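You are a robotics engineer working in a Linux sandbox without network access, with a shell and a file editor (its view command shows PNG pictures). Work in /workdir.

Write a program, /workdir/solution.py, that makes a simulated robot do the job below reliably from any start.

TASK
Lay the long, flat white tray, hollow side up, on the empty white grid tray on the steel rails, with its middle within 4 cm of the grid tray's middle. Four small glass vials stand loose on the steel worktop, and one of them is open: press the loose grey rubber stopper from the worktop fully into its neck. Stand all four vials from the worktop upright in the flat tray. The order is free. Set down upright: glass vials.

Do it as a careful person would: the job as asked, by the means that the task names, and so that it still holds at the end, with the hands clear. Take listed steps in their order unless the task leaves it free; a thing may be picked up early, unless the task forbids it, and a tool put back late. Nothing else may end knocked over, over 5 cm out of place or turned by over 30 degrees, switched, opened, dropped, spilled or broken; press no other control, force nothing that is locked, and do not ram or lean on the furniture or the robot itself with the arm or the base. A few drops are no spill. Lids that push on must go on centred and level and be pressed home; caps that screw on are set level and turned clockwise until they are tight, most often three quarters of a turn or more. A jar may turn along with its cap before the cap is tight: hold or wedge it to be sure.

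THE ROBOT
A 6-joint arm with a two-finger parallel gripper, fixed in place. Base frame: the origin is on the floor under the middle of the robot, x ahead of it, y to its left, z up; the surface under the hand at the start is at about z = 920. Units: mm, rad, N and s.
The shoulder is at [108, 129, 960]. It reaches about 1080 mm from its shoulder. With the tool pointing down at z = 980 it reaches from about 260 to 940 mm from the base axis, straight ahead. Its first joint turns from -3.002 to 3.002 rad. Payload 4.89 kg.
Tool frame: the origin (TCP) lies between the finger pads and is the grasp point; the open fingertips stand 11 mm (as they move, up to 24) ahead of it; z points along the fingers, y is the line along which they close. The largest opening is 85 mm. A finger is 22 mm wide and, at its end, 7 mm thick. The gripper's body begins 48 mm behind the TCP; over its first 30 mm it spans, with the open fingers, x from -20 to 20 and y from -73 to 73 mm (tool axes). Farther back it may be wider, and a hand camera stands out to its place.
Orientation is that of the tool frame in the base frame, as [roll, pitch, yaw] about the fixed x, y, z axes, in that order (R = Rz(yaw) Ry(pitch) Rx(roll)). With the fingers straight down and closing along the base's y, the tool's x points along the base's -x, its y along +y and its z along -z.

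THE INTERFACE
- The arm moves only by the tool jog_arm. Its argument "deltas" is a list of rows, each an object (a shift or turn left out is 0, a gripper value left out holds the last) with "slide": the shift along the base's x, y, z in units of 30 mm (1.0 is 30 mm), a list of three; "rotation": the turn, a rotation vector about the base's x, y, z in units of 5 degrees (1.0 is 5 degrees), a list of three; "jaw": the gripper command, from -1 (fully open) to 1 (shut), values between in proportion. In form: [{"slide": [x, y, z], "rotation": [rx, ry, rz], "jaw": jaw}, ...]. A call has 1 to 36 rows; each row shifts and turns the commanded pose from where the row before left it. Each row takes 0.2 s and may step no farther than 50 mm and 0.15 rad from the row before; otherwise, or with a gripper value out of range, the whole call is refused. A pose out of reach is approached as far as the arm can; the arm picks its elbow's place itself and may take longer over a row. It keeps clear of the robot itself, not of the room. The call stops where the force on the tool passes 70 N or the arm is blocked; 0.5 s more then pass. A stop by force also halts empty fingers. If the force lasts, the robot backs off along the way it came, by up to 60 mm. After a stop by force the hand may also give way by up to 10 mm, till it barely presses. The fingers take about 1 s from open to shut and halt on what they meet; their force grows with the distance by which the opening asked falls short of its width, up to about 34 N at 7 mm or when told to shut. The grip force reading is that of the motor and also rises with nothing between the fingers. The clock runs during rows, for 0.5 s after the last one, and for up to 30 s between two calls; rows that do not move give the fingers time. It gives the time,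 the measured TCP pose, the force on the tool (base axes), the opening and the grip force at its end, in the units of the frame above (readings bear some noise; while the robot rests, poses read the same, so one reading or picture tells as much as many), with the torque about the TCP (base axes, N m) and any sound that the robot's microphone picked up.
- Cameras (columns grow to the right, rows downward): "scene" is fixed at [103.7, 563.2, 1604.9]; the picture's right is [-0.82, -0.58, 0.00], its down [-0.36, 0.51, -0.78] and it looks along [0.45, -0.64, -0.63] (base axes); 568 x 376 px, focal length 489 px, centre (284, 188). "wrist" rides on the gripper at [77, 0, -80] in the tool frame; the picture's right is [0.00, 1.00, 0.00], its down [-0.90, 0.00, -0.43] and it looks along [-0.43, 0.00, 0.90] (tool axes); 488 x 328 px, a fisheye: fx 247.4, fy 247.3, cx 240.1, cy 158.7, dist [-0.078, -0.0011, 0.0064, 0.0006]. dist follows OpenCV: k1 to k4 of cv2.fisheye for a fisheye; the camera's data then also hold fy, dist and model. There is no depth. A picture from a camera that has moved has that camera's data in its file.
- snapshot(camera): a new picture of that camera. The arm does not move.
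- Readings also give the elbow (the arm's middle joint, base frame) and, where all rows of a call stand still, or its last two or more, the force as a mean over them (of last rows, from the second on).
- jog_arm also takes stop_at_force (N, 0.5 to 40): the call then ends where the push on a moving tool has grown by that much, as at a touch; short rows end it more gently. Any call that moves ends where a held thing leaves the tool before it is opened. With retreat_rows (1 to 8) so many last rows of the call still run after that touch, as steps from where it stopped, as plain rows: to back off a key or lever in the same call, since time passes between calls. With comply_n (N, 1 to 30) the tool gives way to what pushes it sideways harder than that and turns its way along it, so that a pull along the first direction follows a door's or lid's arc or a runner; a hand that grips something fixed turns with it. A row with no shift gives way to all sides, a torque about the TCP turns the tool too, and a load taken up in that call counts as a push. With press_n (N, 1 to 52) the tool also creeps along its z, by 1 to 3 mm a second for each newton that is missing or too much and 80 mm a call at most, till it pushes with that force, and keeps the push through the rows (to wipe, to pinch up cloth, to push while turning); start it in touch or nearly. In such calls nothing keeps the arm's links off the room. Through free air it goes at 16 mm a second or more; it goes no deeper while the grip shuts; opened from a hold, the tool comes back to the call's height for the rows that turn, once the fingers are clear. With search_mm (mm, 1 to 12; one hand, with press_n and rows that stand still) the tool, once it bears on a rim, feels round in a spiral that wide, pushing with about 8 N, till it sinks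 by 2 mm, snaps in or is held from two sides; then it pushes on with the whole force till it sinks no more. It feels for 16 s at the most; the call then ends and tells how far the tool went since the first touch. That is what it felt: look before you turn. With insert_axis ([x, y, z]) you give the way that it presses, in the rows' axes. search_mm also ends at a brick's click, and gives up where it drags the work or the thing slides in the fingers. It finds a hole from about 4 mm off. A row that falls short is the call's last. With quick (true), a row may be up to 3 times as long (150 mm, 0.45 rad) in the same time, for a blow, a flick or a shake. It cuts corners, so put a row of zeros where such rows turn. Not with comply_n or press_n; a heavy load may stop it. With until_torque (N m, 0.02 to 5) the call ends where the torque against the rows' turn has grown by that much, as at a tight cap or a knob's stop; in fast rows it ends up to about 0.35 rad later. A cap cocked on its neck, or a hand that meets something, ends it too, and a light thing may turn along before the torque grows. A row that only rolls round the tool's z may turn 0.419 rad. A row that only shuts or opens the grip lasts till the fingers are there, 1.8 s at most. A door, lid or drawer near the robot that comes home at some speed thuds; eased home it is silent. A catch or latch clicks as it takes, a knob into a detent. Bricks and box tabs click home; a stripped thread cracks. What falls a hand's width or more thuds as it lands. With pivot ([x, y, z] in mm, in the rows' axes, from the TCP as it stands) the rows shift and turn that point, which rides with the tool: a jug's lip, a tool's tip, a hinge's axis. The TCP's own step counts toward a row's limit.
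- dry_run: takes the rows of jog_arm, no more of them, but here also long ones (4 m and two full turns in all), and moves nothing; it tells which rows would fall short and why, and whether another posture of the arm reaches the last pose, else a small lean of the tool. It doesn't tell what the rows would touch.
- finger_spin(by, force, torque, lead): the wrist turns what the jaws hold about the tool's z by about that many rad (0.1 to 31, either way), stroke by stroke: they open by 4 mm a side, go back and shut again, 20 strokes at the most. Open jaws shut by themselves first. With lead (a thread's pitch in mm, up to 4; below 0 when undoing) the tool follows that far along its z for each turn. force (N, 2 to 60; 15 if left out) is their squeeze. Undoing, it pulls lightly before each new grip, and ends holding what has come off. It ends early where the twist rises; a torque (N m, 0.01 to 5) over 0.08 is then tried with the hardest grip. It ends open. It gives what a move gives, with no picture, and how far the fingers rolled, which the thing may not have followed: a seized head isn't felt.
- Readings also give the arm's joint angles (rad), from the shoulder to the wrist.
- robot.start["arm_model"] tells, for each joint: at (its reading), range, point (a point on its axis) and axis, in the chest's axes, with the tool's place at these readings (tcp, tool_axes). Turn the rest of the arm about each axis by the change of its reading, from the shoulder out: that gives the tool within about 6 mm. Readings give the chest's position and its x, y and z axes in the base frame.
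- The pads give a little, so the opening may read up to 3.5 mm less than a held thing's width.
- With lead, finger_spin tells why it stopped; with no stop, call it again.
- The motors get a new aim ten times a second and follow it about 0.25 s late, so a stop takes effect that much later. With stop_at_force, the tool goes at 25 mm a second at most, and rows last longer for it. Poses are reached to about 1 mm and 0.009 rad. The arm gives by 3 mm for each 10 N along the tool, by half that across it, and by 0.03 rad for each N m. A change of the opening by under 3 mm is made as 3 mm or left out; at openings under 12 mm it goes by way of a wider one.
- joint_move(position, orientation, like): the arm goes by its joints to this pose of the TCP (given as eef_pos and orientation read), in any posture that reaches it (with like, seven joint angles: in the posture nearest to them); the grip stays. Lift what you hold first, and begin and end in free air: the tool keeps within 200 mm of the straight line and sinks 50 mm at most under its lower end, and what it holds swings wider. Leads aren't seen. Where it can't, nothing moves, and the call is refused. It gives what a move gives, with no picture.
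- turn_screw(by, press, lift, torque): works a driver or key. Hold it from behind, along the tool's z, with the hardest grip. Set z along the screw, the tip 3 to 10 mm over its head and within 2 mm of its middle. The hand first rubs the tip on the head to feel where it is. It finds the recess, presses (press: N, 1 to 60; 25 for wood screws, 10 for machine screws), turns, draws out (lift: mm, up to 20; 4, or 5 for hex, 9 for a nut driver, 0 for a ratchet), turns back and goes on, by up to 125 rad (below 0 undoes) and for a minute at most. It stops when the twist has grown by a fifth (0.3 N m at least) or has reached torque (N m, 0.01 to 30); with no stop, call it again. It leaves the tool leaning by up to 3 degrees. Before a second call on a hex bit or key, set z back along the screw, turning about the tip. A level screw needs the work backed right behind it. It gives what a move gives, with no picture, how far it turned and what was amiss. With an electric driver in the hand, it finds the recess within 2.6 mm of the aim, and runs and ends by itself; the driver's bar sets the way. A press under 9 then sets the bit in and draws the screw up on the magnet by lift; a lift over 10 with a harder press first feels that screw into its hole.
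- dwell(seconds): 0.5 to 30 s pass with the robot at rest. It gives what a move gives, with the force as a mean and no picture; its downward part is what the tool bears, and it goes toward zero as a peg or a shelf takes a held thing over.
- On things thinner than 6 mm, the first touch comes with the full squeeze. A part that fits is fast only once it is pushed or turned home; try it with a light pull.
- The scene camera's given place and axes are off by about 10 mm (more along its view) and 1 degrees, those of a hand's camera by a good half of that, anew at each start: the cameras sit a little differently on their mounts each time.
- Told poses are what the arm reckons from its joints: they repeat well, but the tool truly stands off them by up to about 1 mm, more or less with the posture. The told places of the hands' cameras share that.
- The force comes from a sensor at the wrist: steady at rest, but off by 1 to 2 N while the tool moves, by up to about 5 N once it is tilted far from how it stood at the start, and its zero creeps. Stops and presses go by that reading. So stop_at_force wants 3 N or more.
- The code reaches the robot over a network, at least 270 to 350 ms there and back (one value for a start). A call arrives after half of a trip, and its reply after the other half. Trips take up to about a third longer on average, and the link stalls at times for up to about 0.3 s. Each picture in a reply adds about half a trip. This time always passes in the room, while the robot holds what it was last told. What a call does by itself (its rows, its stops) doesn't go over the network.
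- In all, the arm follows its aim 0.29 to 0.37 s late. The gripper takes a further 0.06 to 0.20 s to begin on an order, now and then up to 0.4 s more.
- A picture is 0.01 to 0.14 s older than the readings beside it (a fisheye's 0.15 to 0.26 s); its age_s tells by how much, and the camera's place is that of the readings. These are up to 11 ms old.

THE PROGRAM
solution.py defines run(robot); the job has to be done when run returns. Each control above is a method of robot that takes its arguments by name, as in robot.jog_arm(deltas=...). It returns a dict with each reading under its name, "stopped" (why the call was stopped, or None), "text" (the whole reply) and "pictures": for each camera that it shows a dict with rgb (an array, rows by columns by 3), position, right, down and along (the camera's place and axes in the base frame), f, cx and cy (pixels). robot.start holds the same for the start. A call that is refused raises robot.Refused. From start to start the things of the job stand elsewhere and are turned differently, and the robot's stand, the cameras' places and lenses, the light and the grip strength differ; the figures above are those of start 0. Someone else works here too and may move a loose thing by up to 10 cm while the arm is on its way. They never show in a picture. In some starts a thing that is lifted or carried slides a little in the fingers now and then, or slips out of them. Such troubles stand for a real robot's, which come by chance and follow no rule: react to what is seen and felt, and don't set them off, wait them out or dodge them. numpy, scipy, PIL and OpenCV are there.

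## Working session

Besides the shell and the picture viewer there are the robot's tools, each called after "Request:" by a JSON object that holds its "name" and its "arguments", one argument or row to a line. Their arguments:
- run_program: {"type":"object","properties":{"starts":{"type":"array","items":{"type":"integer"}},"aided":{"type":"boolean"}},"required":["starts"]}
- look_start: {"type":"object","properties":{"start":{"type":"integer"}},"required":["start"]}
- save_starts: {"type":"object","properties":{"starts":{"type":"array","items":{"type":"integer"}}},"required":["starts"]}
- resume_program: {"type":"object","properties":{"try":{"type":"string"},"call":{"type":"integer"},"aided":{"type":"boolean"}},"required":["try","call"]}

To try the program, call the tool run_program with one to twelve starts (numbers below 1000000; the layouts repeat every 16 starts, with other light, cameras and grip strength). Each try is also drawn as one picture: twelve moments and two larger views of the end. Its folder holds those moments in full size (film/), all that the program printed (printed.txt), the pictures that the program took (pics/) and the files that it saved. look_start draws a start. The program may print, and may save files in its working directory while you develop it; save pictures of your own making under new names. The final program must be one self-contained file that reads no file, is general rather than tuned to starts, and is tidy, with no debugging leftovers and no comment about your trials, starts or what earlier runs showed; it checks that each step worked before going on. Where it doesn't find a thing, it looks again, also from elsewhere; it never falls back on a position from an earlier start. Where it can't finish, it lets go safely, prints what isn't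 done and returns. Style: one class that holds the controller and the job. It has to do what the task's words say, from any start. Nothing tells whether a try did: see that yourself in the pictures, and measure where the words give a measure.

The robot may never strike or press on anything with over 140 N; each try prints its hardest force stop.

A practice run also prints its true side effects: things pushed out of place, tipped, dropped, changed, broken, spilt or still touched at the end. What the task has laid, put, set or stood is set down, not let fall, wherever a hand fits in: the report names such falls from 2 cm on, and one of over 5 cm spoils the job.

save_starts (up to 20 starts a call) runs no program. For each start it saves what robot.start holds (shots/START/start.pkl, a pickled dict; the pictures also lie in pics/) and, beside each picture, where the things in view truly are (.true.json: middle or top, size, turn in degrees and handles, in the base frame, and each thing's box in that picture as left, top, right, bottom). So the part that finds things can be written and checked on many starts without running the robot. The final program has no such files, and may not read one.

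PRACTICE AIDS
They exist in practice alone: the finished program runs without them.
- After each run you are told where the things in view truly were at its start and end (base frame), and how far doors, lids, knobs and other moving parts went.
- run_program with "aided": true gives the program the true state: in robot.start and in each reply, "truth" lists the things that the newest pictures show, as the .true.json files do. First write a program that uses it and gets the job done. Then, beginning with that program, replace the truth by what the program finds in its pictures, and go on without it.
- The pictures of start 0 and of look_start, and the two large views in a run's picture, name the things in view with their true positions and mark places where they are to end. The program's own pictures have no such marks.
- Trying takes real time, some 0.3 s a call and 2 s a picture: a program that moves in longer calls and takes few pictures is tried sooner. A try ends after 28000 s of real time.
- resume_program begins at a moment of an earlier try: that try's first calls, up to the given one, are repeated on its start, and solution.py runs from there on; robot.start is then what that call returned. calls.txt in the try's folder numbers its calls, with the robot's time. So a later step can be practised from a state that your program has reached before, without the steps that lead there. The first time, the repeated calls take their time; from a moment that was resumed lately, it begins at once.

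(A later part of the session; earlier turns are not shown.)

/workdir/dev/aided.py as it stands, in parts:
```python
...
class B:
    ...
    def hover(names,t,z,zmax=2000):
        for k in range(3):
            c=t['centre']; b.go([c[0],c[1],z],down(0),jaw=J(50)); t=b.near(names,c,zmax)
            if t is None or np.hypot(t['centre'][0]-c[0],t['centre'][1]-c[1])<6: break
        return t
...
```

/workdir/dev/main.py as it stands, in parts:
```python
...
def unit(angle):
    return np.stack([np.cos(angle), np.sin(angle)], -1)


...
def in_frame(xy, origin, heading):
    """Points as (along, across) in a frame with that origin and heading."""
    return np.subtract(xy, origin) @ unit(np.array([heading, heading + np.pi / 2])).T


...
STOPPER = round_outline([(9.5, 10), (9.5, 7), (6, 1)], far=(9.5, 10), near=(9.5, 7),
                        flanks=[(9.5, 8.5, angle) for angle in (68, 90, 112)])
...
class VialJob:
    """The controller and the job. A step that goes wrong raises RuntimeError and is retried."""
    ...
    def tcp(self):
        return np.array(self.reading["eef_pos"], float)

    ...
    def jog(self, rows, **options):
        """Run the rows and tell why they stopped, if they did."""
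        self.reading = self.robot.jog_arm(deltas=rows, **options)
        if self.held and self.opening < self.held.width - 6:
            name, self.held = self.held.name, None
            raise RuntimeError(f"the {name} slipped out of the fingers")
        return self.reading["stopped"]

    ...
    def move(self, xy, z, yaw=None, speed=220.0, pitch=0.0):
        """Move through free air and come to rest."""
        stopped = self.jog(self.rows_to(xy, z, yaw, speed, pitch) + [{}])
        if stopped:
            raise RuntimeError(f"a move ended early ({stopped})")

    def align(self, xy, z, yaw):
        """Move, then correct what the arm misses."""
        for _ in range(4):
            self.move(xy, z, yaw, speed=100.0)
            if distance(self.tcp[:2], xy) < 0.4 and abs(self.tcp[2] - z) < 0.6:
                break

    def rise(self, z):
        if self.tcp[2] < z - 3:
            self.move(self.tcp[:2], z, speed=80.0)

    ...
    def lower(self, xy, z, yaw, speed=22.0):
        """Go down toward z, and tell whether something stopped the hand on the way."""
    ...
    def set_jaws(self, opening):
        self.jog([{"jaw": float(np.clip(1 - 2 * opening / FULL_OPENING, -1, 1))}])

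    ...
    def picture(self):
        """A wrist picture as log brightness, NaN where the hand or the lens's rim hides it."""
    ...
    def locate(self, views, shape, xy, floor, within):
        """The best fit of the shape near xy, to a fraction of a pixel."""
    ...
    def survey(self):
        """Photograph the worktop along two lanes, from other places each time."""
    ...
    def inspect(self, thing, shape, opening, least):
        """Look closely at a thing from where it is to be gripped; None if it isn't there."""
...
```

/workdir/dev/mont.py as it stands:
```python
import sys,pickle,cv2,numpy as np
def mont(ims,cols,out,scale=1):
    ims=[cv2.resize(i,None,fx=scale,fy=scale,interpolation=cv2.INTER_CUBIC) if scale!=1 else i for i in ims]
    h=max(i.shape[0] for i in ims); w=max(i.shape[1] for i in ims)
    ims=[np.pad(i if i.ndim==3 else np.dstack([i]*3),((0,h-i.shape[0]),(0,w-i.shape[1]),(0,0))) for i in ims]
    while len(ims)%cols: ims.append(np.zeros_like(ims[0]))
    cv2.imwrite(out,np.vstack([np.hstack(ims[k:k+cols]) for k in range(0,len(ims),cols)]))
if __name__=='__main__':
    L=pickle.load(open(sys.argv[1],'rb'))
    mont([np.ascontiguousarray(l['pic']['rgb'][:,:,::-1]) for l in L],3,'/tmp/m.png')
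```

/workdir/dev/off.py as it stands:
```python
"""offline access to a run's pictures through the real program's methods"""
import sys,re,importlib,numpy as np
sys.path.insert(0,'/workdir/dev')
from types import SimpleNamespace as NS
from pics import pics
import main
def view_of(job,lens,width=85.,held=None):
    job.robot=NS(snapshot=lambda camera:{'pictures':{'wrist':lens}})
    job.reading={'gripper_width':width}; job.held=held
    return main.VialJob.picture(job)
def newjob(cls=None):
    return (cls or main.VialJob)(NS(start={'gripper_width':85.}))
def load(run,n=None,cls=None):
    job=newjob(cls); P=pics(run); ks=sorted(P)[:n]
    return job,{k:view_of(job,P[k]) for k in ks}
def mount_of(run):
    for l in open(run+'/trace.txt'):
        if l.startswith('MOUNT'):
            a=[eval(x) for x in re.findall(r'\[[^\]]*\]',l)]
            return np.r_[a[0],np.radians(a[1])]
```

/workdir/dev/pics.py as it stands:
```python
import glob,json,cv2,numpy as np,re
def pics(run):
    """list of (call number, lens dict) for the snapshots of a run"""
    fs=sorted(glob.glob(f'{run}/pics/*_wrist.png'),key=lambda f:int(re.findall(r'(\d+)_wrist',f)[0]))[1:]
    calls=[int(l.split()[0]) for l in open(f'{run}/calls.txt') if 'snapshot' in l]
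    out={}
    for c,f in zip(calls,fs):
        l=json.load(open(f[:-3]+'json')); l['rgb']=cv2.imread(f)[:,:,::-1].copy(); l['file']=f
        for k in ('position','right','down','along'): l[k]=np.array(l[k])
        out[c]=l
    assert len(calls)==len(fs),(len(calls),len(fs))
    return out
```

```bash
cd /workdir && grep -n "find_tray\|SURVEY" runs/008_start17/trace.txt | cut -c1-100 | head; grep -n -A42 "SURVEY" runs/009_start17/trace.txt | cut -c1-150 | tail -42; grep -n "find_tray" runs/009_start21/trace.txt | head -10; grep -n -B9 -A12 "953.9\]" runs/009_start21/trace.txt | cut -c1-150 | head -30
```

```text
26:find_tray -> {xy=[450.0, -304.0] heading=-0.46 score=0.19 floor=920.00}
27:SURVEY vials [{xy=[531.35, 165.15] floor=920.00 score=0.88 shade=0.46} {xy=[550.85, -444.85] floo
45:find_tray -> {xy=[450.0, -305.0] heading=-0.46 score=0.24 floor=920.00}
46:SURVEY vials [{xy=[530.45, 164.85] floor=920.00 score=0.89 shade=0.42} {xy=[550.3, -445.4] floor=
105:find_tray -> {xy=[449.0, -304.0] heading=-0.46 score=0.35 floor=920.00}
144:find_tray -> {xy=[501.0, -338.0] heading=-0.50 score=0.25 floor=919.60}
145:SURVEY vials [{xy=[530.55, 165.0] floor=919.60 score=0.87 shade=0.48} {xy=[420.0, -92.5] floor=9
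150:find_tray -> {xy=[500.0, -337.0] heading=-0.49 score=0.32 floor=919.60}
177:find_tray -> {xy=[817.0, -177.0] heading=0.00 score=0.37 floor=947.60}
184:find_tray -> {xy=[817.0, -177.0] heading=0.00 score=0.37 floor=947.60}
44-  #40 t88 [449.8, -305.4, 1099.3] att[-26.0, 0.0, 0.0] F[-0.4, 0.8, -0.2] M[-0.13, -0.05, 0.01] w85.1 g0.0   
45-  #41 picture
46-find_tray -> {xy=[450.0, -305.0] heading=-0.46 score=0.28 floor=920.00}
47-  #42 t92 [449.9, -305.5, 1099.3] att[-26.0, 0.0, 0.0] F[0.2, 0.4, -0.2] M[-0.08, 0.04, 0.01] w44.5 g0.1   
48-  #43 t94 [465.9, -272.0, 974.9] att[-27.0, 0.0, 0.0] F[-0.4, 0.1, 0.4] M[-0.03, -0.07, 0.0] w44.5 g0.1   
49-  #44 t97 [466.4, -272.4, 946.3] att[-27.0, 0.0, 0.0] F[-0.5, 0.0, 1.0] M[-0.04, -0.07, 0.01] w44.5 g0.3 {'stop_at_force': 4.0} stopped in row 12: 
50-  #45 t99 [466.3, -272.4, 946.3] att[-27.0, 0.0, -0.0] F[-0.5, 0.3, 0.6] M[-0.09, -0.06, 0.0] w44.5 g0.4 {'stop_at_force': 4.0} stopped in row 3: t
51-  #46 t100 [466.1, -272.6, 950.6] att[-26.0, 0.0, -0.0] F[-0.2, 0.4, -0.5] M[-0.07, -0.02, 0.01] w44.5 g0.1   
52-  #47 t102 [466.2, -272.6, 950.6] att[-26.0, 0.0, 0.0] F[-0.4, 0.7, -0.5] M[-0.25, -0.27, 0.01] w21.6 g29.2   
53-  #48 t105 [466.2, -272.0, 974.9] att[-26.0, -0.0, 0.0] F[-0.4, 0.5, -3.3] M[-0.01, -0.1, -0.01] w21.6 g29.4   
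54-  #49 t110 [466.2, -272.0, 974.9] att[-26.0, -0.0, 0.0] F[0.0, 0.6, -3.1] M[-0.01, -0.03, 0.0] w21.6 g29.3   
55-  #50 t113 [466.0, -272.6, 950.5] att[-27.0, 0.0, -0.0] F[-0.5, 0.0, -2.5] M[0.08, -0.11, 0.01] w21.6 g29.1 {'stop_at_force': 4.0} stopped in row 1
56-  #51 t114 [466.0, -272.5, 950.4] att[-27.0, 0.0, -0.0] F[-0.3, 0.2, -2.5] M[0.05, -0.09, 0.01] w21.6 g28.9 {'stop_at_force': 4.0} stopped in row 3
57-PRINT tip 1.6 ask 15 side 1 touch 946.3 at 950.6 -> z 950.6 w 21.6 g 29.2 F [-0.4, 0.7, -0.5]  | up w 21.6 F [0.0, 0.6, -3.1] M [-0.01, -0.03, 0.0]
58-  #52 t116 [466.1, -272.6, 950.5] att[-27.0, 0.0, -0.0] F[-0.3, 0.6, 0.1] M[-0.09, -0.03, 0.01] w40.0 g0.1   
59-  #53 t118 [466.0, -271.9, 1029.9] att[-26.0, 0.0, -0.0] F[0.0, 0.3, 0.0] M[-0.06, 0.02, -0.02] w40.0 g0.1   
60-  #54 t120 [466.1, -271.9, 1035.1] att[-26.0, -0.0, 0.0] F[-0.2, 0.5, -0.3] M[-0.09, -0.02, 0.0] w40.0 g0.0   
61-  #55 t122 [466.0, -271.9, 1035.1] att[-26.0, -0.0, 0.0] F[-0.2, 0.4, -0.8] M[-0.08, -0.03, 0.0] w85.1 g0.1   
62-  #56 t123 [466.3, -272.1, 1050.3] att[-26.0, 0.0, 0.0] F[-0.3, 0.6, -0.5] M[-0.11, -0.04, -0.03] w85.1 g0.1   
63-  #57 t125 [449.7, -305.3, 1099.7] att[-27.0, -0.0, 0.0] F[0.1, 0.6, -0.2] M[-0.1, 0.02, -0.01] w85.1 g0.0   
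64-  #58 picture
65-find_tray -> {xy=[451.0, -306.0] heading=-0.47 score=0.29 floor=920.00}
66-  #59 t128 [449.8, -305.3, 1099.6] att[-27.0, -0.0, 0.0] F[-0.3, 0.8, -0.2] M[-0.13, -0.03, -0.01] w44.5 g0.0   
67-  #60 t130 [466.8, -274.6, 974.8] att[-27.0, 0.0, -0.0] F[-0.5, 0.2, 0.2] M[-0.05, -0.06, 0.0] w44.5 g0.1   
68-  #61 t133 [467.1, -275.1, 959.1] att[-27.0, 0.0, 0.0] F[-0.4, 0.2, 1.0] M[-0.08, -0.1, -0.01] w44.5 g0.1 {'stop_at_force': 4.0} stopped in row 8: 
69-  #62 t134 [467.2, -274.6, 959.2] att[-27.0, 0.0, 0.0] F[-0.5, -0.1, 0.9] M[-0.02, -0.04, 0.01] w44.5 g0.2 {'stop_at_force': 4.0} stopped in row 3:
70-  #63 t136 [467.2, -274.5, 962.2] att[-27.0, -0.0, -0.0] F[-0.1, 0.1, -0.2] M[-0.04, -0.01, -0.01] w44.5 g0.0   
71-  #64 t138 [467.2, -274.5, 962.2] att[-27.0, -0.0, 0.0] F[-0.2, 0.1, -0.5] M[-0.05, -0.04, 0.0] w14.3 g0.1   
72-  #65 t140 [466.4, -274.6, 986.8] att[-27.0, 0.0, -0.0] F[-0.4, 0.3, -0.4] M[-0.06, -0.05, -0.02] w14.3 g0.2   
73-  #66 t145 [466.4, -274.6, 986.8] att[-27.0, 0.0, -0.0] F[-0.2, 0.6, -0.2] M[-0.12, -0.02, -0.01] w14.3 g0.0   
74-  #67 t148 [467.2, -274.1, 956.0] att[-27.0, -0.0, 0.0] F[-0.3, 0.4, 0.2] M[-0.08, -0.04, 0.0] w14.3 g0.1 {'stop_at_force': 4.0}  
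75-PRINT tip 0.6 ask 15 side 1 touch 959.2 at 962.2 -> z 962.2 w 14.3 g 0.1 F [-0.2, 0.1, -0.5]  | up w 14.3 F [-0.2, 0.6, -0.2] M [-0.12, -0.02, -0.0
76-  #68 t150 [467.2, -274.2, 956.2] att[-27.0, -0.0, 0.0] F[-0.2, -0.3, 0.4] M[-0.01, -0.01, 0.01] w40.3 g0.0   
77-  #69 t152 [467.3, -274.3, 1029.4] att[-27.0, -0.0, 0.0] F[-0.5, 0.6, -0.5] M[-0.11, -0.05, -0.03] w40.3 g0.2   
78-  #70 t154 [467.6, -274.4, 1035.3] att[-27.0, 0.0, 0.0] F[-0.5, 0.8, -0.5] M[-0.14, -0.06, -0.01] w40.3 g0.1   
79-  #71 t156 [467.4, -274.3, 1036.0] att[-27.0, 0.0, 0.0] F[-0.5, 0.2, -0.4] M[-0.06, -0.05, 0.0] w84.8 g0.1   
80-  #72 t157 [467.1, -274.3, 1049.6] att[-27.0, -0.0, -0.0] F[-0.3, 0.3, -0.3] M[-0.07, -0.03, 0.0] w84.8 g0.2   
81-  #73 t159 [451.4, -306.1, 1100.0] att[-27.0, 0.0, 0.0] F[-0.4, 0.6, -0.4] M[-0.1, -0.03, -0.01] w84.8 g0.1   
82-  #74 picture
83-find_tray -> {xy=[503.0, -304.0] heading=-0.47 score=0.32 floor=920.00}
84-  #75 t162 [451.5, -306.0, 1099.9] att[-27.0, 0.0, 0.0] F[-0.1, 0.6, -0.5] M[-0.11, 0.01, -0.01] w43.7 g0.0   
85-  #76 t164 [518.3, -273.5, 975.2] att[-27.0, -0.0, -0.0] F[-0.5, -0.2, 0.5] M[0.01, -0.06, 0.0] w43.7 g0.0   
42:find_tray -> {xy=[523.0, 2.0] heading=-0.32 score=0.16 floor=920.00}
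46:find_tray -> {xy=[523.0, 2.0] heading=-0.33 score=0.32 floor=920.00}
65:find_tray -> {xy=[524.0, 2.0] heading=-0.33 score=0.31 floor=920.00}
84:find_tray -> {xy=[524.0, 1.0] heading=-0.34 score=0.31 floor=920.00}
103:find_tray -> {xy=[522.0, 1.0] heading=-0.34 score=0.31 floor=920.00}
122:find_tray -> {xy=[523.0, -1.0] heading=-0.35 score=0.32 floor=920.00}
141:find_tray -> {xy=[536.0, -5.0] heading=-0.35 score=0.30 floor=920.00}
160:find_tray -> {xy=[520.0, 2.0] heading=-0.36 score=0.29 floor=920.00}
178:find_tray -> {xy=[578.0, -52.0] heading=-0.34 score=0.22 floor=920.00}
197:find_tray -> {xy=[591.0, -57.0] heading=-0.34 score=0.32 floor=920.00}
155-  #139 t311 [549.5, 35.0, 1035.0] att[-20.0, -0.0, 0.0] F[0.0, -0.4, -0.7] M[0.06, 0.0, -0.02] w24.0 g0.0   
156-  #140 t313 [549.5, 35.0, 1034.9] att[-20.0, -0.0, 0.0] F[0.2, -0.5, -0.5] M[0.08, 0.02, -0.02] w85.1 g0.1   
157-  #141 t315 [550.2, 34.9, 1050.5] att[-20.0, 0.0, -0.0] F[0.0, -0.6, -0.4] M[0.1, -0.01, -0.02] w85.1 g0.1   
158-  #142 t317 [535.7, -5.1, 1099.4] att[-20.0, 0.0, 0.0] F[0.0, -0.3, -0.3] M[0.05, 0.01, -0.01] w85.1 g0.0   
159-  #143 picture
160-find_tray -> {xy=[520.0, 2.0] heading=-0.36 score=0.29 floor=920.00}
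161-  #144 t320 [535.8, -5.0, 1099.3] att[-20.0, 0.0, 0.0] F[0.1, -0.4, -0.3] M[0.05, 0.01, -0.02] w44.9 g0.0   
162-  #145 t323 [533.0, 35.9, 975.3] att[-20.0, -0.0, 0.0] F[0.0, -0.6, -0.1] M[0.08, -0.01, 0.02] w44.9 g0.0   
163-  #146 t325 [533.2, 35.5, 954.0] att[-20.0, 0.0, -0.0] F[-0.1, -0.2, 1.0] M[0.05, -0.05, 0.0] w44.9 g0.1 {'stop_at_force': 4.0} stopped in row 9: 
164:  #147 t327 [533.2, 35.6, 953.9] att[-20.0, 0.0, -0.0] F[0.2, -0.2, 1.1] M[-0.01, -0.01, 0.02] w44.9 g0.3 {'stop_at_force': 4.0} stopped in row 3:
165-  #148 t328 [532.4, 37.1, 959.2] att[-20.0, 0.0, 0.0] F[0.1, -0.5, -0.7] M[0.08, 0.01, -0.01] w44.9 g0.0   
166-  #149 t330 [532.4, 37.1, 959.2] att[-20.0, 0.0, 0.0] F[0.3, -0.2, -0.5] M[0.03, 0.05, -0.01] w14.7 g0.1   
167-  #150 t332 [532.6, 35.6, 984.1] att[-20.0, -0.0, 0.0] F[-0.3, -0.5, -0.4] M[0.08, -0.05, -0.01] w14.7 g0.2   
168-  #151 t338 [532.6, 35.6, 984.1] att[-20.0, -0.0, 0.0] F[-0.4, -0.1, -0.3] M[0.02, -0.05, -0.01] w14.7 g0.0   
169-  #152 t341 [532.7, 35.2, 952.8] att[-20.0, 0.0, -0.0] F[-0.3, -0.2, 0.0] M[0.03, -0.05, 0.01] w14.7 g0.0 {'stop_at_force': 4.0}  
170-PRINT tip 2.6 ask 15 side 1 touch 953.9 at 959.2 -> z 959.2 w 14.7 g 0.1 F [0.3, -0.2, -0.5]  | up w 14.7 F [-0.4, -0.1, -0.3] M [0.02, -0.05, -0.
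171-  #153 t343 [532.6, 35.2, 952.8] att[-20.0, 0.0, -0.0] F[-0.3, 0.0, 0.1] M[0.03, -0.04, 0.01] w39.6 g0.1   
172-  #154 t346 [532.5, 35.2, 1029.8] att[-20.0, -0.0, -0.0] F[-0.5, -0.1, -0.5] M[0.04, -0.08, -0.02] w39.6 g0.0   
173-  #155 t347 [532.3, 35.3, 1034.8] att[-20.0, -0.0, -0.0] F[0.1, -0.8, -0.6] M[0.12, 0.02, -0.02] w39.6 g0.0   
174-  #156 t349 [532.3, 35.3, 1034.8] att[-20.0, 0.0, 0.0] F[-0.1, -0.5, -0.6] M[0.07, -0.01, -0.02] w85.1 g0.0   
175-  #157 t350 [532.5, 35.4, 1050.4] att[-20.0, -0.0, 0.0] F[-0.2, -0.4, -0.4] M[0.06, -0.02, -0.02] w85.1 g0.2   
176-  #158 t352 [520.0, 2.1, 1099.9] att[-20.0, -0.0, -0.0] F[-0.3, -0.3, -0.4] M[0.05, -0.02, 0.0] w85.1 g0.0   
```

```bash
cd /workdir
cat > dev/exp_stop.py <<'E'

def run(robot):
    j = VialJob(robot)
    j.survey()
    st = j.stoppers[0]
    log = open("exp.txt", "w", buffering=1)
    plan = [(tip, ask, off) for tip, ask in ((2.0, 16.5), (3.5, 16.5), (2.0, 13.0), (5.0, 16.5), (2.0, 10.0), (3.5, 10.0), (5.0, 10.0)) for off in (0, 1.5, -2.5)]
    for n, (tip, ask, off) in enumerate(plan):
        if not j.inspect(st, STOPPER, 32.0, 0.45):
            print("lost", file=log)
            return
        sc = j.locate(st.views, STOPPER, st.xy, j.table, 2).score
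        if sc < 0.78:
            print("not upright", sc, file=log)
            return
        yaw = st.yaw
        xy = st.xy + off * unit(yaw + np.pi / 2)
        j.set_jaws(32.0)
        j.align(xy, 960, yaw)
        j.align(xy, 943.7 + tip, yaw)
        z1 = j.tcp[2]; o = in_frame(j.tcp[:2], st.xy, yaw)
        j.set_jaws(ask)
        r = j.reading
        s = f"{n} tip {tip} ask {ask} off {np.round(o,1)} z {z1:.1f} -> z {j.tcp[2]:.1f} w {j.opening} g {r['grip_force']} {(r['stopped'] or '')[18:50]}"
        z2 = j.tcp[2]
        try:
            j.move(xy, z2 + 12, yaw, speed=50)
            j.jog([{}] * 36)
        except RuntimeError as e:
            s += str(e)[:20]
        v = j.picture()
        cv2.imwrite(f"held{n:02d}.png", v.lens["rgb"][150:270, 180:300, ::-1])
        s += f" | up w {j.opening} g {j.reading['grip_force']}"
        j.lower(xy, z2 - 6, yaw, speed=15)
        s += f" | down dz {j.tcp[2] - z2:.1f} w {j.opening}"
        print(s, file=log)
        j.set_jaws(32)
        j.rise(1030)
E
cat dev/main.py dev/exp_stop.py dev/trace.py > solution.py
```

```text
(no output)
```

Request:
{"name": "run_program", "arguments": {
  "starts": [21,17,23]
}}

```text
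start 21: the program ran to its end; ended at 94 s after 41 calls; force stops 0; side effects: none; picture: runs/010_start21/film.png
truly, at the start (base frame, mm): flat white tray middle [523.0, 2.0, 929.0], turned -18.0 degrees; central grid tray top top [916.0, -176.0, 948.0], turned -90.0 degrees; glass vial middle [722.0, 433.0, 944.0], turned -52.0 degrees; flat tray well top [523.0, 2.0, 925.0], turned -18.0 degrees; stoppered vial middle [650.0, -301.0, 944.0], turned -90.0 degrees; stoppered vial middle [530.0, -311.0, 944.0], turned -90.0 degrees; stoppered vial middle [630.0, 309.0, 944.0], turned -90.0 degrees; rubber stopper middle [530.0, -311.0, 966.0], turned -90.0 degrees; rubber stopper middle [650.0, -301.0, 966.0], turned -90.0 degrees; rubber stopper middle [520.0, 150.0, 925.0], turned -90.0 degrees
truly, at the end (base frame, mm): flat white tray middle [523.0, 2.0, 929.0], turned -18.0 degrees; central grid tray top top [916.0, -176.0, 948.0], turned -90.0 degrees; glass vial middle [722.0, 433.0, 944.0], turned -52.0 degrees; flat tray well top [523.0, 2.0, 925.0], turned -18.0 degrees; stoppered vial middle [650.0, -301.0, 944.0], turned -90.0 degrees; stoppered vial middle [530.0, -311.0, 944.0], turned -90.0 degrees; stoppered vial middle [630.0, 309.0, 944.0], turned -90.0 degrees; rubber stopper middle [520.0, 150.0, 925.0], turned -90.0 degrees; rubber stopper middle [630.0, 309.0, 966.0], turned -90.0 degrees; lane stop peg middle [820.0, 305.0, 928.0], slid to 0.0 (shut 0.0, open 25.0)
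truly, parts that move: lane stop peg slides from 0 (shut) to 25 (open) mm: 0 at the start, 0 to 0 on the way, 0 at the end; infeed switch turns from 0 (shut) to 60 (open) degrees: 0 at the start, 0 to 0 on the way, 0 at the end; main switch turns from 0 (shut) to 60 (open) degrees: 60 at the start, 60 to 60 on the way, 60 at the end; outfeed switch turns from 0 (shut) to 60 (open) degrees: 0 at the start, 0 to 0 on the way, 0 at the end; turntable switch turns from 0 (shut) to 60 (open) degrees: 0 at the start, 0 to 0 on the way, 0 at the end; fill button slides from 0 (shut) to 4 (open) mm: -0 at the start, -0 to -0 on the way, -0 at the end; doser plunger slides from 0 (shut) to 20 (open) mm: -0 at the start, -0 to -0 on the way, -0 at the end; digital scale tare button slides from 0 (shut) to 2 (open) mm: -0 at the start, -0 to -0 on the way, -0 at the end

start 17: the program ran to its end; ended at 88 s after 41 calls; force stops 0; side effects: none; picture: runs/010_start17/film.png
truly, at the start (base frame, mm): flat white tray middle [450.0, -304.0, 929.0], turned 153.0 degrees; central grid tray top top [816.0, -176.0, 948.0], turned -90.0 degrees; glass vial middle [420.0, -92.0, 944.0], turned 95.0 degrees; flat tray well top [450.0, -304.0, 925.0], turned 153.0 degrees; stoppered vial middle [550.0, -444.0, 944.0], turned -90.0 degrees; stoppered vial middle [430.0, -454.0, 944.0], turned -90.0 degrees; stoppered vial middle [530.0, 166.0, 944.0], turned -90.0 degrees; rubber stopper middle [530.0, 166.0, 966.0], turned -90.0 degrees; rubber stopper middle [420.0, 150.0, 925.0], turned -90.0 degrees; lane stop peg middle [720.0, 305.0, 928.0], slid to 0.0 (shut 0.0, open 25.0)
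truly, at the end (base frame, mm): flat white tray middle [450.0, -304.0, 929.0], turned 153.0 degrees; central grid tray top top [816.0, -176.0, 948.0], turned -90.0 degrees; glass vial middle [420.0, -92.0, 944.0], turned 95.0 degrees; flat tray well top [450.0, -304.0, 925.0], turned 153.0 degrees; stoppered vial middle [550.0, -444.0, 944.0], turned -90.0 degrees; stoppered vial middle [430.0, -454.0, 944.0], turned -90.0 degrees; stoppered vial middle [530.0, 166.0, 944.0], turned -90.0 degrees; rubber stopper middle [420.0, 150.0, 925.0], turned -90.0 degrees; rubber stopper middle [530.0, 166.0, 966.0], turned -90.0 degrees; lane stop peg middle [720.0, 305.0, 928.0], slid to 0.0 (shut 0.0, open 25.0)
truly, parts that move: lane stop peg slides from 0 (shut) to 25 (open) mm: 0 at the start, 0 to 0 on the way, 0 at the end; digital scale tare button slides from 0 (shut) to 2 (open) mm: -0 at the start, -0 to -0 on the way, -0 at the end; doser plunger slides from 0 (shut) to 20 (open) mm: -0 at the start, -0 to -0 on the way, -0 at the end; infeed switch turns from 0 (shut) to 60 (open) degrees: 0 at the start, 0 to 0 on the way, 0 at the end; main switch turns from 0 (shut) to 60 (open) degrees: 60 at the start, 60 to 60 on the way, 60 at the end; outfeed switch turns from 0 (shut) to 60 (open) degrees: 0 at the start, 0 to 0 on the way, 0 at the end; fill button slides from 0 (shut) to 4 (open) mm: -0 at the start, -0 to -0 on the way, -0 at the end; turntable switch turns from 0 (shut) to 60 (open) degrees: 0 at the start, 0 to 0 on the way, 0 at the end

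start 23: the program ran to its end; ended at 90 s after 41 calls; force stops 0; side effects: none; picture: runs/010_start23/film.png
truly, at the start (base frame, mm): flat white tray middle [613.0, -311.0, 929.0], turned -176.0 degrees; central grid tray top top [916.0, -126.0, 948.0], turned -90.0 degrees; glass vial middle [681.0, -90.0, 944.0], turned 161.0 degrees; flat tray well top [613.0, -311.0, 925.0], turned -176.0 degrees; stoppered vial middle [650.0, -482.0, 944.0], turned -90.0 degrees; stoppered vial middle [530.0, -492.0, 944.0], turned -90.0 degrees; stoppered vial middle [630.0, 128.0, 944.0], turned -90.0 degrees; rubber stopper middle [630.0, 128.0, 966.0], turned -90.0 degrees; rubber stopper middle [520.0, 200.0, 925.0], turned -90.0 degrees
truly, at the end (base frame, mm): flat white tray middle [613.0, -311.0, 929.0], turned -176.0 degrees; central grid tray top top [916.0, -126.0, 948.0], turned -90.0 degrees; glass vial middle [681.0, -90.0, 944.0], turned 161.0 degrees; flat tray well top [613.0, -311.0, 925.0], turned -176.0 degrees; stoppered vial middle [650.0, -482.0, 944.0], turned -90.0 degrees; stoppered vial middle [530.0, -492.0, 944.0], turned -90.0 degrees; stoppered vial middle [630.0, 128.0, 944.0], turned -90.0 degrees; rubber stopper middle [520.0, 200.0, 925.0], turned -90.0 degrees; rubber stopper middle [630.0, 128.0, 966.0], turned -90.0 degrees; lane stop peg middle [820.0, 355.0, 928.0], slid to 0.0 (shut 0.0, open 25.0)
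truly, parts that move: lane stop peg slides from 0 (shut) to 25 (open) mm: 0 at the start, 0 to 0 on the way, 0 at the end; main switch turns from 0 (shut) to 60 (open) degrees: 60 at the start, 60 to 60 on the way, 60 at the end; outfeed switch turns from 0 (shut) to 60 (open) degrees: 0 at the start, 0 to 0 on the way, 0 at the end; turntable switch turns from 0 (shut) to 60 (open) degrees: 0 at the start, 0 to 0 on the way, 0 at the end; infeed switch turns from 0 (shut) to 60 (open) degrees: 0 at the start, 0 to 0 on the way, 0 at the end; doser plunger slides from 0 (shut) to 20 (open) mm: -0 at the start, -0 to -0 on the way, -0 at the end; fill button slides from 0 (shut) to 4 (open) mm: -0 at the start, -0 to -0 on the way, -0 at the end; reset button slides from 0 (shut) to 4 (open) mm: -0 at the start, -0 to -0 on the way, -0 at the end
```

```bash
cd /workdir && for s in 21 17 23; do grep -h "MOUNT\|SURVEY" runs/010_start$s/trace.txt | cut -c1-500; cat runs/010_start$s/exp.txt; done; python3 -c "
import sys,glob,cv2; sys.path.insert(0,'dev')
from mont import mont
mont([cv2.imread(f) for s in (21,17,23) for f in sorted(glob.glob(f'runs/010_start{s}/held*.png'))],9,'/tmp/m.png',1.4)"
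```

```text
MOUNT [0.99, -2.76, 5.52] [0.43, -0.22, 0.05] table 920.0
SURVEY vials [{xy=[529.4, -310.75] floor=920.00 score=0.85 shade=0.52} {xy=[629.45, 309.3] floor=920.00 score=0.84 shade=0.41} {xy=[649.3, -300.55] floor=920.00 score=0.79 shade=0.43} {xy=[720.45, 433.5] floor=920.00 score=0.50 shade=-0.55}] stoppers [{xy=[519.3, 150.45] floor=920.00 score=0.90}] tray {xy=[523.0, 2.0] heading=-0.32 score=0.16 floor=920.00} grid {xy=[916.0, -176.0] heading=0.00 score=0.23}
not upright 0.7433937405100428
MOUNT [-1.95, -0.72, 1.92] [0.18, 0.17, 0.18] table 920.0
SURVEY vials [{xy=[530.4, 164.4] floor=920.00 score=0.89 shade=0.46} {xy=[550.05, -445.55] floor=920.00 score=0.75 shade=0.40} {xy=[429.95, -455.25] floor=920.00 score=0.66 shade=0.18} {xy=[420.4, -93.35] floor=920.00 score=0.65 shade=-0.16} {xy=[660.45, -92.1] floor=920.00 score=0.40 shade=0.16}] stoppers [{xy=[420.3, 148.5] floor=920.00 score=0.87}] tray {xy=[450.0, -305.0] heading=-0.46 score=0.25 floor=920.00} grid {xy=[816.0, -178.0] heading=0.00 score=0.29}
not upright 0.7441268827215788
MOUNT [2.42, 4.99, -11.82] [0.2, 0.32, -0.83] table 920.0
SURVEY vials [{xy=[630.55, 127.65] floor=920.00 score=0.88 shade=0.38} {xy=[531.2, -492.5] floor=920.00 score=0.79 shade=0.34} {xy=[681.3, -90.45] floor=920.00 score=0.71 shade=-0.13} {xy=[651.45, -482.35] floor=920.00 score=0.63 shade=0.09}] stoppers [{xy=[520.55, 199.6] floor=920.00 score=0.90}] tray {xy=[615.0, -311.0] heading=0.07 score=0.23 floor=920.00} grid {xy=[918.0, -126.0] heading=0.00 score=0.23}
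not upright 0.7477449184883809Traceback (most recent call last):
  File "<string>", line 4, in <module>
    mont([cv2.imread(f) for s in (21,17,23) for f in sorted(glob.glob(f'runs/010_start{s}/held*.png'))],9,'/tmp/m.png',1.4)
    ~~~~^^^^^^^^^^^^^^^^^^^^^^^^^^^^^^^^^^^^^^^^^^^^^^^^^^^^^^^^^^^^^^^^^^^^^^^^^^^^^^^^^^^^^^^^^^^^^^^^^^^^^^^^^^^^^^^^^^^
  File "/workdir/dev/mont.py", line 4, in mont
    h=max(i.shape[0] for i in ims); w=max(i.shape[1] for i in ims)
ValueError: max() iterable argument is empty
```

View /tmp/m.png

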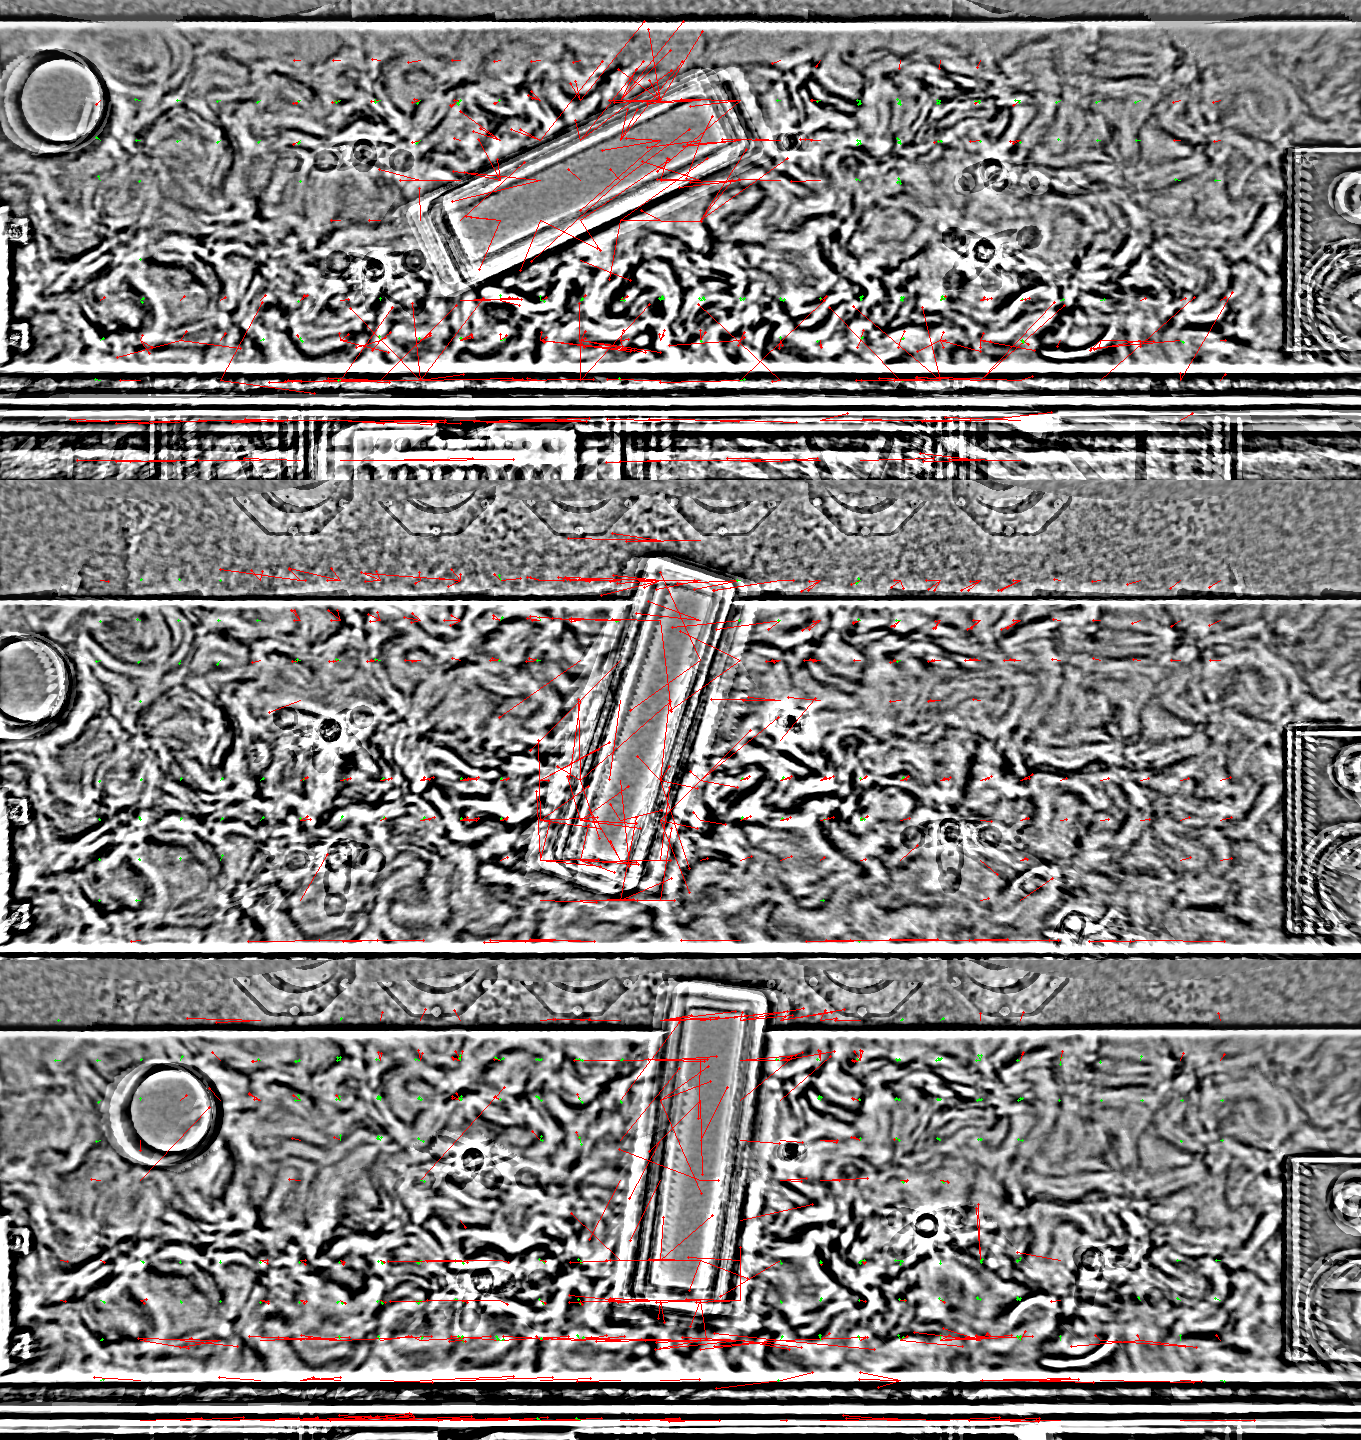

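```bash
cd /workdir && rm -f /tmp/m.png /tmp/m2.png; sed -i 's/sc < 0.78/sc < 0.68/' dev/exp_stop.py && cat dev/main.py dev/exp_stop.py dev/trace.py > solution.py
```

```text
(no output)
```

Request:
{"name": "run_program", "arguments": {
  "starts": [21,17]
}}

```text
start 21: the program ran to its end; ended at 906 s after 433 calls; force stops 0; side effects: none; picture: runs/011_start21/film.png
truly, at the start (base frame, mm): flat white tray middle [523.0, 2.0, 929.0], turned -18.0 degrees; central grid tray top top [916.0, -176.0, 948.0], turned -90.0 degrees; glass vial middle [722.0, 433.0, 944.0], turned -52.0 degrees; flat tray well top [523.0, 2.0, 925.0], turned -18.0 degrees; stoppered vial middle [650.0, -301.0, 944.0], turned -90.0 degrees; stoppered vial middle [530.0, -311.0, 944.0], turned -90.0 degrees; stoppered vial middle [630.0, 309.0, 944.0], turned -90.0 degrees; rubber stopper middle [530.0, -311.0, 966.0], turned -90.0 degrees; rubber stopper middle [650.0, -301.0, 966.0], turned -90.0 degrees; rubber stopper middle [520.0, 150.0, 925.0], turned -90.0 degrees
truly, at the end (base frame, mm): flat white tray middle [523.0, 2.0, 929.0], turned -18.0 degrees; central grid tray top top [916.0, -176.0, 948.0], turned -90.0 degrees; glass vial middle [722.0, 433.0, 944.0], turned -52.0 degrees; flat tray well top [523.0, 2.0, 925.0], turned -18.0 degrees; stoppered vial middle [650.0, -301.0, 944.0], turned -90.0 degrees; stoppered vial middle [530.0, -311.0, 944.0], turned -90.0 degrees; stoppered vial middle [630.0, 309.0, 944.0], turned -90.0 degrees; rubber stopper middle [516.0, 156.0, 925.0], turned -73.0 degrees; rubber stopper middle [630.0, 309.0, 966.0], turned -90.0 degrees; lane stop peg middle [820.0, 305.0, 928.0], slid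 to 0.0 (shut 0.0, open 25.0)
truly, parts that move: lane stop peg slides from 0 (shut) to 25 (open) mm: 0 at the start, 0 to 0 on the way, 0 at the end; infeed switch turns from 0 (shut) to 60 (open) degrees: 0 at the start, 0 to 0 on the way, 0 at the end; main switch turns from 0 (shut) to 60 (open) degrees: 60 at the start, 60 to 60 on the way, 60 at the end; outfeed switch turns from 0 (shut) to 60 (open) degrees: 0 at the start, 0 to 0 on the way, 0 at the end; turntable switch turns from 0 (shut) to 60 (open) degrees: 0 at the start, 0 to 0 on the way, 0 at the end; fill button slides from 0 (shut) to 4 (open) mm: -0 at the start, -0 to -0 on the way, -0 at the end; doser plunger slides from 0 (shut) to 20 (open) mm: -0 at the start, -0 to -0 on the way, -0 at the end; digital scale tare button slides from 0 (shut) to 2 (open) mm: -0 at the start, -0 to -0 on the way, -0 at the end

start 17: the program ran to its end; ended at 504 s after 257 calls; force stops 0; side effects: none; picture: runs/011_start17/film.png
truly, at the start (base frame, mm): flat white tray middle [450.0, -304.0, 929.0], turned 153.0 degrees; central grid tray top top [816.0, -176.0, 948.0], turned -90.0 degrees; glass vial middle [420.0, -92.0, 944.0], turned 95.0 degrees; flat tray well top [450.0, -304.0, 925.0], turned 153.0 degrees; stoppered vial middle [550.0, -444.0, 944.0], turned -90.0 degrees; stoppered vial middle [430.0, -454.0, 944.0], turned -90.0 degrees; stoppered vial middle [530.0, 166.0, 944.0], turned -90.0 degrees; rubber stopper middle [530.0, 166.0, 966.0], turned -90.0 degrees; rubber stopper middle [420.0, 150.0, 925.0], turned -90.0 degrees; lane stop peg middle [720.0, 305.0, 928.0], slid to 0.0 (shut 0.0, open 25.0)
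truly, at the end (base frame, mm): flat white tray middle [450.0, -304.0, 929.0], turned 153.0 degrees; central grid tray top top [816.0, -176.0, 948.0], turned -90.0 degrees; glass vial middle [420.0, -92.0, 944.0], turned 95.0 degrees; flat tray well top [450.0, -304.0, 925.0], turned 153.0 degrees; stoppered vial middle [550.0, -444.0, 944.0], turned -90.0 degrees; stoppered vial middle [430.0, -454.0, 944.0], turned -90.0 degrees; stoppered vial middle [530.0, 166.0, 944.0], turned -90.0 degrees; rubber stopper middle [434.0, 135.0, 927.0], turned -111.0 degrees; rubber stopper middle [530.0, 166.0, 966.0], turned -90.0 degrees; lane stop peg middle [720.0, 305.0, 928.0], slid to 0.0 (shut 0.0, open 25.0)
truly, parts that move: lane stop peg slides from 0 (shut) to 25 (open) mm: 0 at the start, 0 to 0 on the way, 0 at the end; digital scale tare button slides from 0 (shut) to 2 (open) mm: -0 at the start, -0 to -0 on the way, -0 at the end; doser plunger slides from 0 (shut) to 20 (open) mm: -0 at the start, -0 to -0 on the way, -0 at the end; infeed switch turns from 0 (shut) to 60 (open) degrees: 0 at the start, 0 to 0 on the way, 0 at the end; main switch turns from 0 (shut) to 60 (open) degrees: 60 at the start, 60 to 60 on the way, 60 at the end; outfeed switch turns from 0 (shut) to 60 (open) degrees: 0 at the start, 0 to 0 on the way, 0 at the end; fill button slides from 0 (shut) to 4 (open) mm: -0 at the start, -0 to -0 on the way, -0 at the end; turntable switch turns from 0 (shut) to 60 (open) degrees: 0 at the start, 0 to 0 on the way, 0 at the end
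```

```bash
cd /workdir && for s in 21 17; do cat runs/011_start$s/exp.txt; done; python3 -c "
import sys,glob,cv2; sys.path.insert(0,'dev')
from mont import mont
mont([cv2.imread(f) for s in (21,17) for f in sorted(glob.glob(f'runs/011_start{s}/held*.png'))],9,'/tmp/m.png',1.4)"
```

```text
0 tip 2.0 ask 16.5 off [-0.   0.4] z 945.7 -> z 945.7 w 18.5 g 9.2  | up w 18.5 g 8.5 | down dz -0.7 w 18.5
1 tip 2.0 ask 16.5 off [0.2 1.2] z 945.7 -> z 945.8 w 18.5 g 8.5  | up w 18.5 g 8.5 | down dz -0.2 w 18.5
2 tip 2.0 ask 16.5 off [ 1.1 -2.6] z 945.1 -> z 945.1 w 18.5 g 6.3  | up w 18.5 g 6.6 | down dz -0.9 w 18.5
3 tip 3.5 ask 16.5 off [-0.1  0.4] z 947.4 -> z 947.7 w 18.7 g 6.4  | up w 18.7 g 6.2 | down dz -0.7 w 18.5
4 tip 3.5 ask 16.5 off [0.1 1.5] z 947.6 -> z 947.6 w 18.7 g 6.4  | up w 18.7 g 6.7 | down dz -0.6 w 18.5
5 tip 3.5 ask 16.5 off [-0.2 -2. ] z 947.2 -> z 947.1 w 18.5 g 7.6  | up w 18.5 g 7.5 | down dz -0.7 w 18.5
6 tip 2.0 ask 13.0 off [-0.3  0.1] z 945.8 -> z 945.8 w 17.6 g 22.8  | up w 17.6 g 22.7 | down dz 0.0 w 17.6
7 tip 2.0 ask 13.0 off [0.2 1.6] z 946.2 -> z 946.3 w 17.6 g 22.3  | up w 17.6 g 22.6 | down dz 0.0 w 17.6
8 tip 2.0 ask 13.0 off [-0.1 -2.4] z 946.0 -> z 946.1 w 17.6 g 22.2  | up w 17.6 g 22.1 | down dz -0.4 w 17.6
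9 tip 5.0 ask 16.5 off [0.1 0.3] z 948.7 -> z 948.7 w 18.0 g 4.7  | up w 18.0 g 4.7 | down dz -1.2 w 18.0
10 tip 5.0 ask 16.5 off [-0.1  1.2] z 948.9 -> z 948.9 w 18.0 g 5.8  | up w 18.0 g 5.5 | down dz -0.9 w 18.0
11 tip 5.0 ask 16.5 off [-0.2 -2.4] z 948.3 -> z 948.4 w 18.0 g 5.6  | up w 18.0 g 5.3 | down dz -0.7 w 18.0
12 tip 2.0 ask 10.0 off [-0.1  0.3] z 945.9 -> z 945.9 w 17.2 g 26.5  | up w 17.2 g 26.9 | down dz -0.1 w 17.2
13 tip 2.0 ask 10.0 off [0.1 1.7] z 945.6 -> z 945.8 w 17.2 g 27.1  | up w 17.2 g 27.2 | down dz 0.0 w 17.2
14 tip 2.0 ask 10.0 off [ 0.3 -2.3] z 946.3 -> z 946.3 w 17.2 g 25.4  | up w 17.2 g 26.0 | down dz -0.3 w 17.2
15 tip 3.5 ask 10.0 off [ 0.1 -0.8] z 947.1 -> z 947.1 w 16.7 g 41.4  | up w 16.7 g 40.7 | down dz -0.2 w 16.7
16 tip 3.5 ask 10.0 off [0.4 1.9] z 946.7 -> z 946.7 w 16.7 g 41.0  | up w 16.7 g 41.3 | down dz 0.0 w 16.7
17 tip 3.5 ask 10.0 off [-0.1 -2.6] z 947.0 -> z 946.9 w 17.6 g 25.6  | up w 17.6 g 25.6 | down dz -0.3 w 17.6
18 tip 5.0 ask 10.0 off [-0.5  0.3] z 948.7 -> z 948.7 w 17.2 g 40.5  | up w 17.2 g 40.7 | down dz 0.0 w 17.2
19 tip 5.0 ask 10.0 off [0.2 1. ] z 948.5 -> z 948.6 w 17.2 g 24.6  | up w 16.7 g 41.0 | down dz -0.1 w 16.7
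20 tip 5.0 ask 10.0 off [-0.  -2.7] z 948.7 -> z 948.7 w 17.2 g 40.6  | up w 17.2 g 41.1 | down dz -0.1 w 17.2
0 tip 2.0 ask 16.5 off [-0.3 -0.2] z 946.0 -> z 946.0 w 18.5 g 6.5  | up w 18.5 g 6.1 | down dz -0.2 w 18.5
1 tip 2.0 ask 16.5 off [-0.3  1.2] z 945.4 -> z 945.4 w 18.5 g 4.5  | up w 18.5 g 4.5 | down dz -1.5 w 18.5
2 tip 2.0 ask 16.5 off [-0.3 -2.7] z 945.4 -> z 945.4 w 17.9 g 6.2  | up w 17.9 g 6.4 | down dz -0.7 w 17.9
3 tip 3.5 ask 16.5 off [-0.2 -0.1] z 947.4 -> z 947.4 w 17.9 g 6.5  | up w 17.9 g 6.6 | down dz -1.0 w 17.9
4 tip 3.5 ask 16.5 off [-0.3  1.4] z 947.7 -> z 947.9 w 17.9 g 6.0  | up w 17.9 g 6.4 | down dz -1.5 w 17.9
5 tip 3.5 ask 16.5 off [ 0.1 -2.8] z 947.5 -> z 947.5 w 17.9 g 4.8  | up w 17.9 g 4.5 | down dz -0.9 w 17.9
6 tip 2.0 ask 13.0 off [-1.  -0.1] z 945.5 -> z 945.7 w 17.6 g 14.6  | up w 17.6 g 15.5 | down dz 0.0 w 17.6
7 tip 2.0 ask 13.0 off [-0.2  1.5] z 945.8 -> z 945.8 w 17.6 g 17.6  | up w 17.6 g 17.0 | down dz 0.0 w 17.6
8 tip 2.0 ask 13.0 off [-0.1 -2.6] z 946.1 -> z 946.2 w 17.1 g 17.8  | up w 17.1 g 17.8 | down dz -0.2 w 17.1
9 tip 5.0 ask 16.5 off [ 0.  -0.6] z 949.0 -> z 949.0 w 16.8 g 0.1  | up w 16.8 g 0.0 | down dz -4.9 w 17.1
10 tip 5.0 ask 16.5 off [0.2 1.5] z 949.0 -> z 949.1 w 16.5 g 0.1  | up w 16.5 g 0.1 | down dz -5.3 w 16.5
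not upright 0.6715813862793745
```

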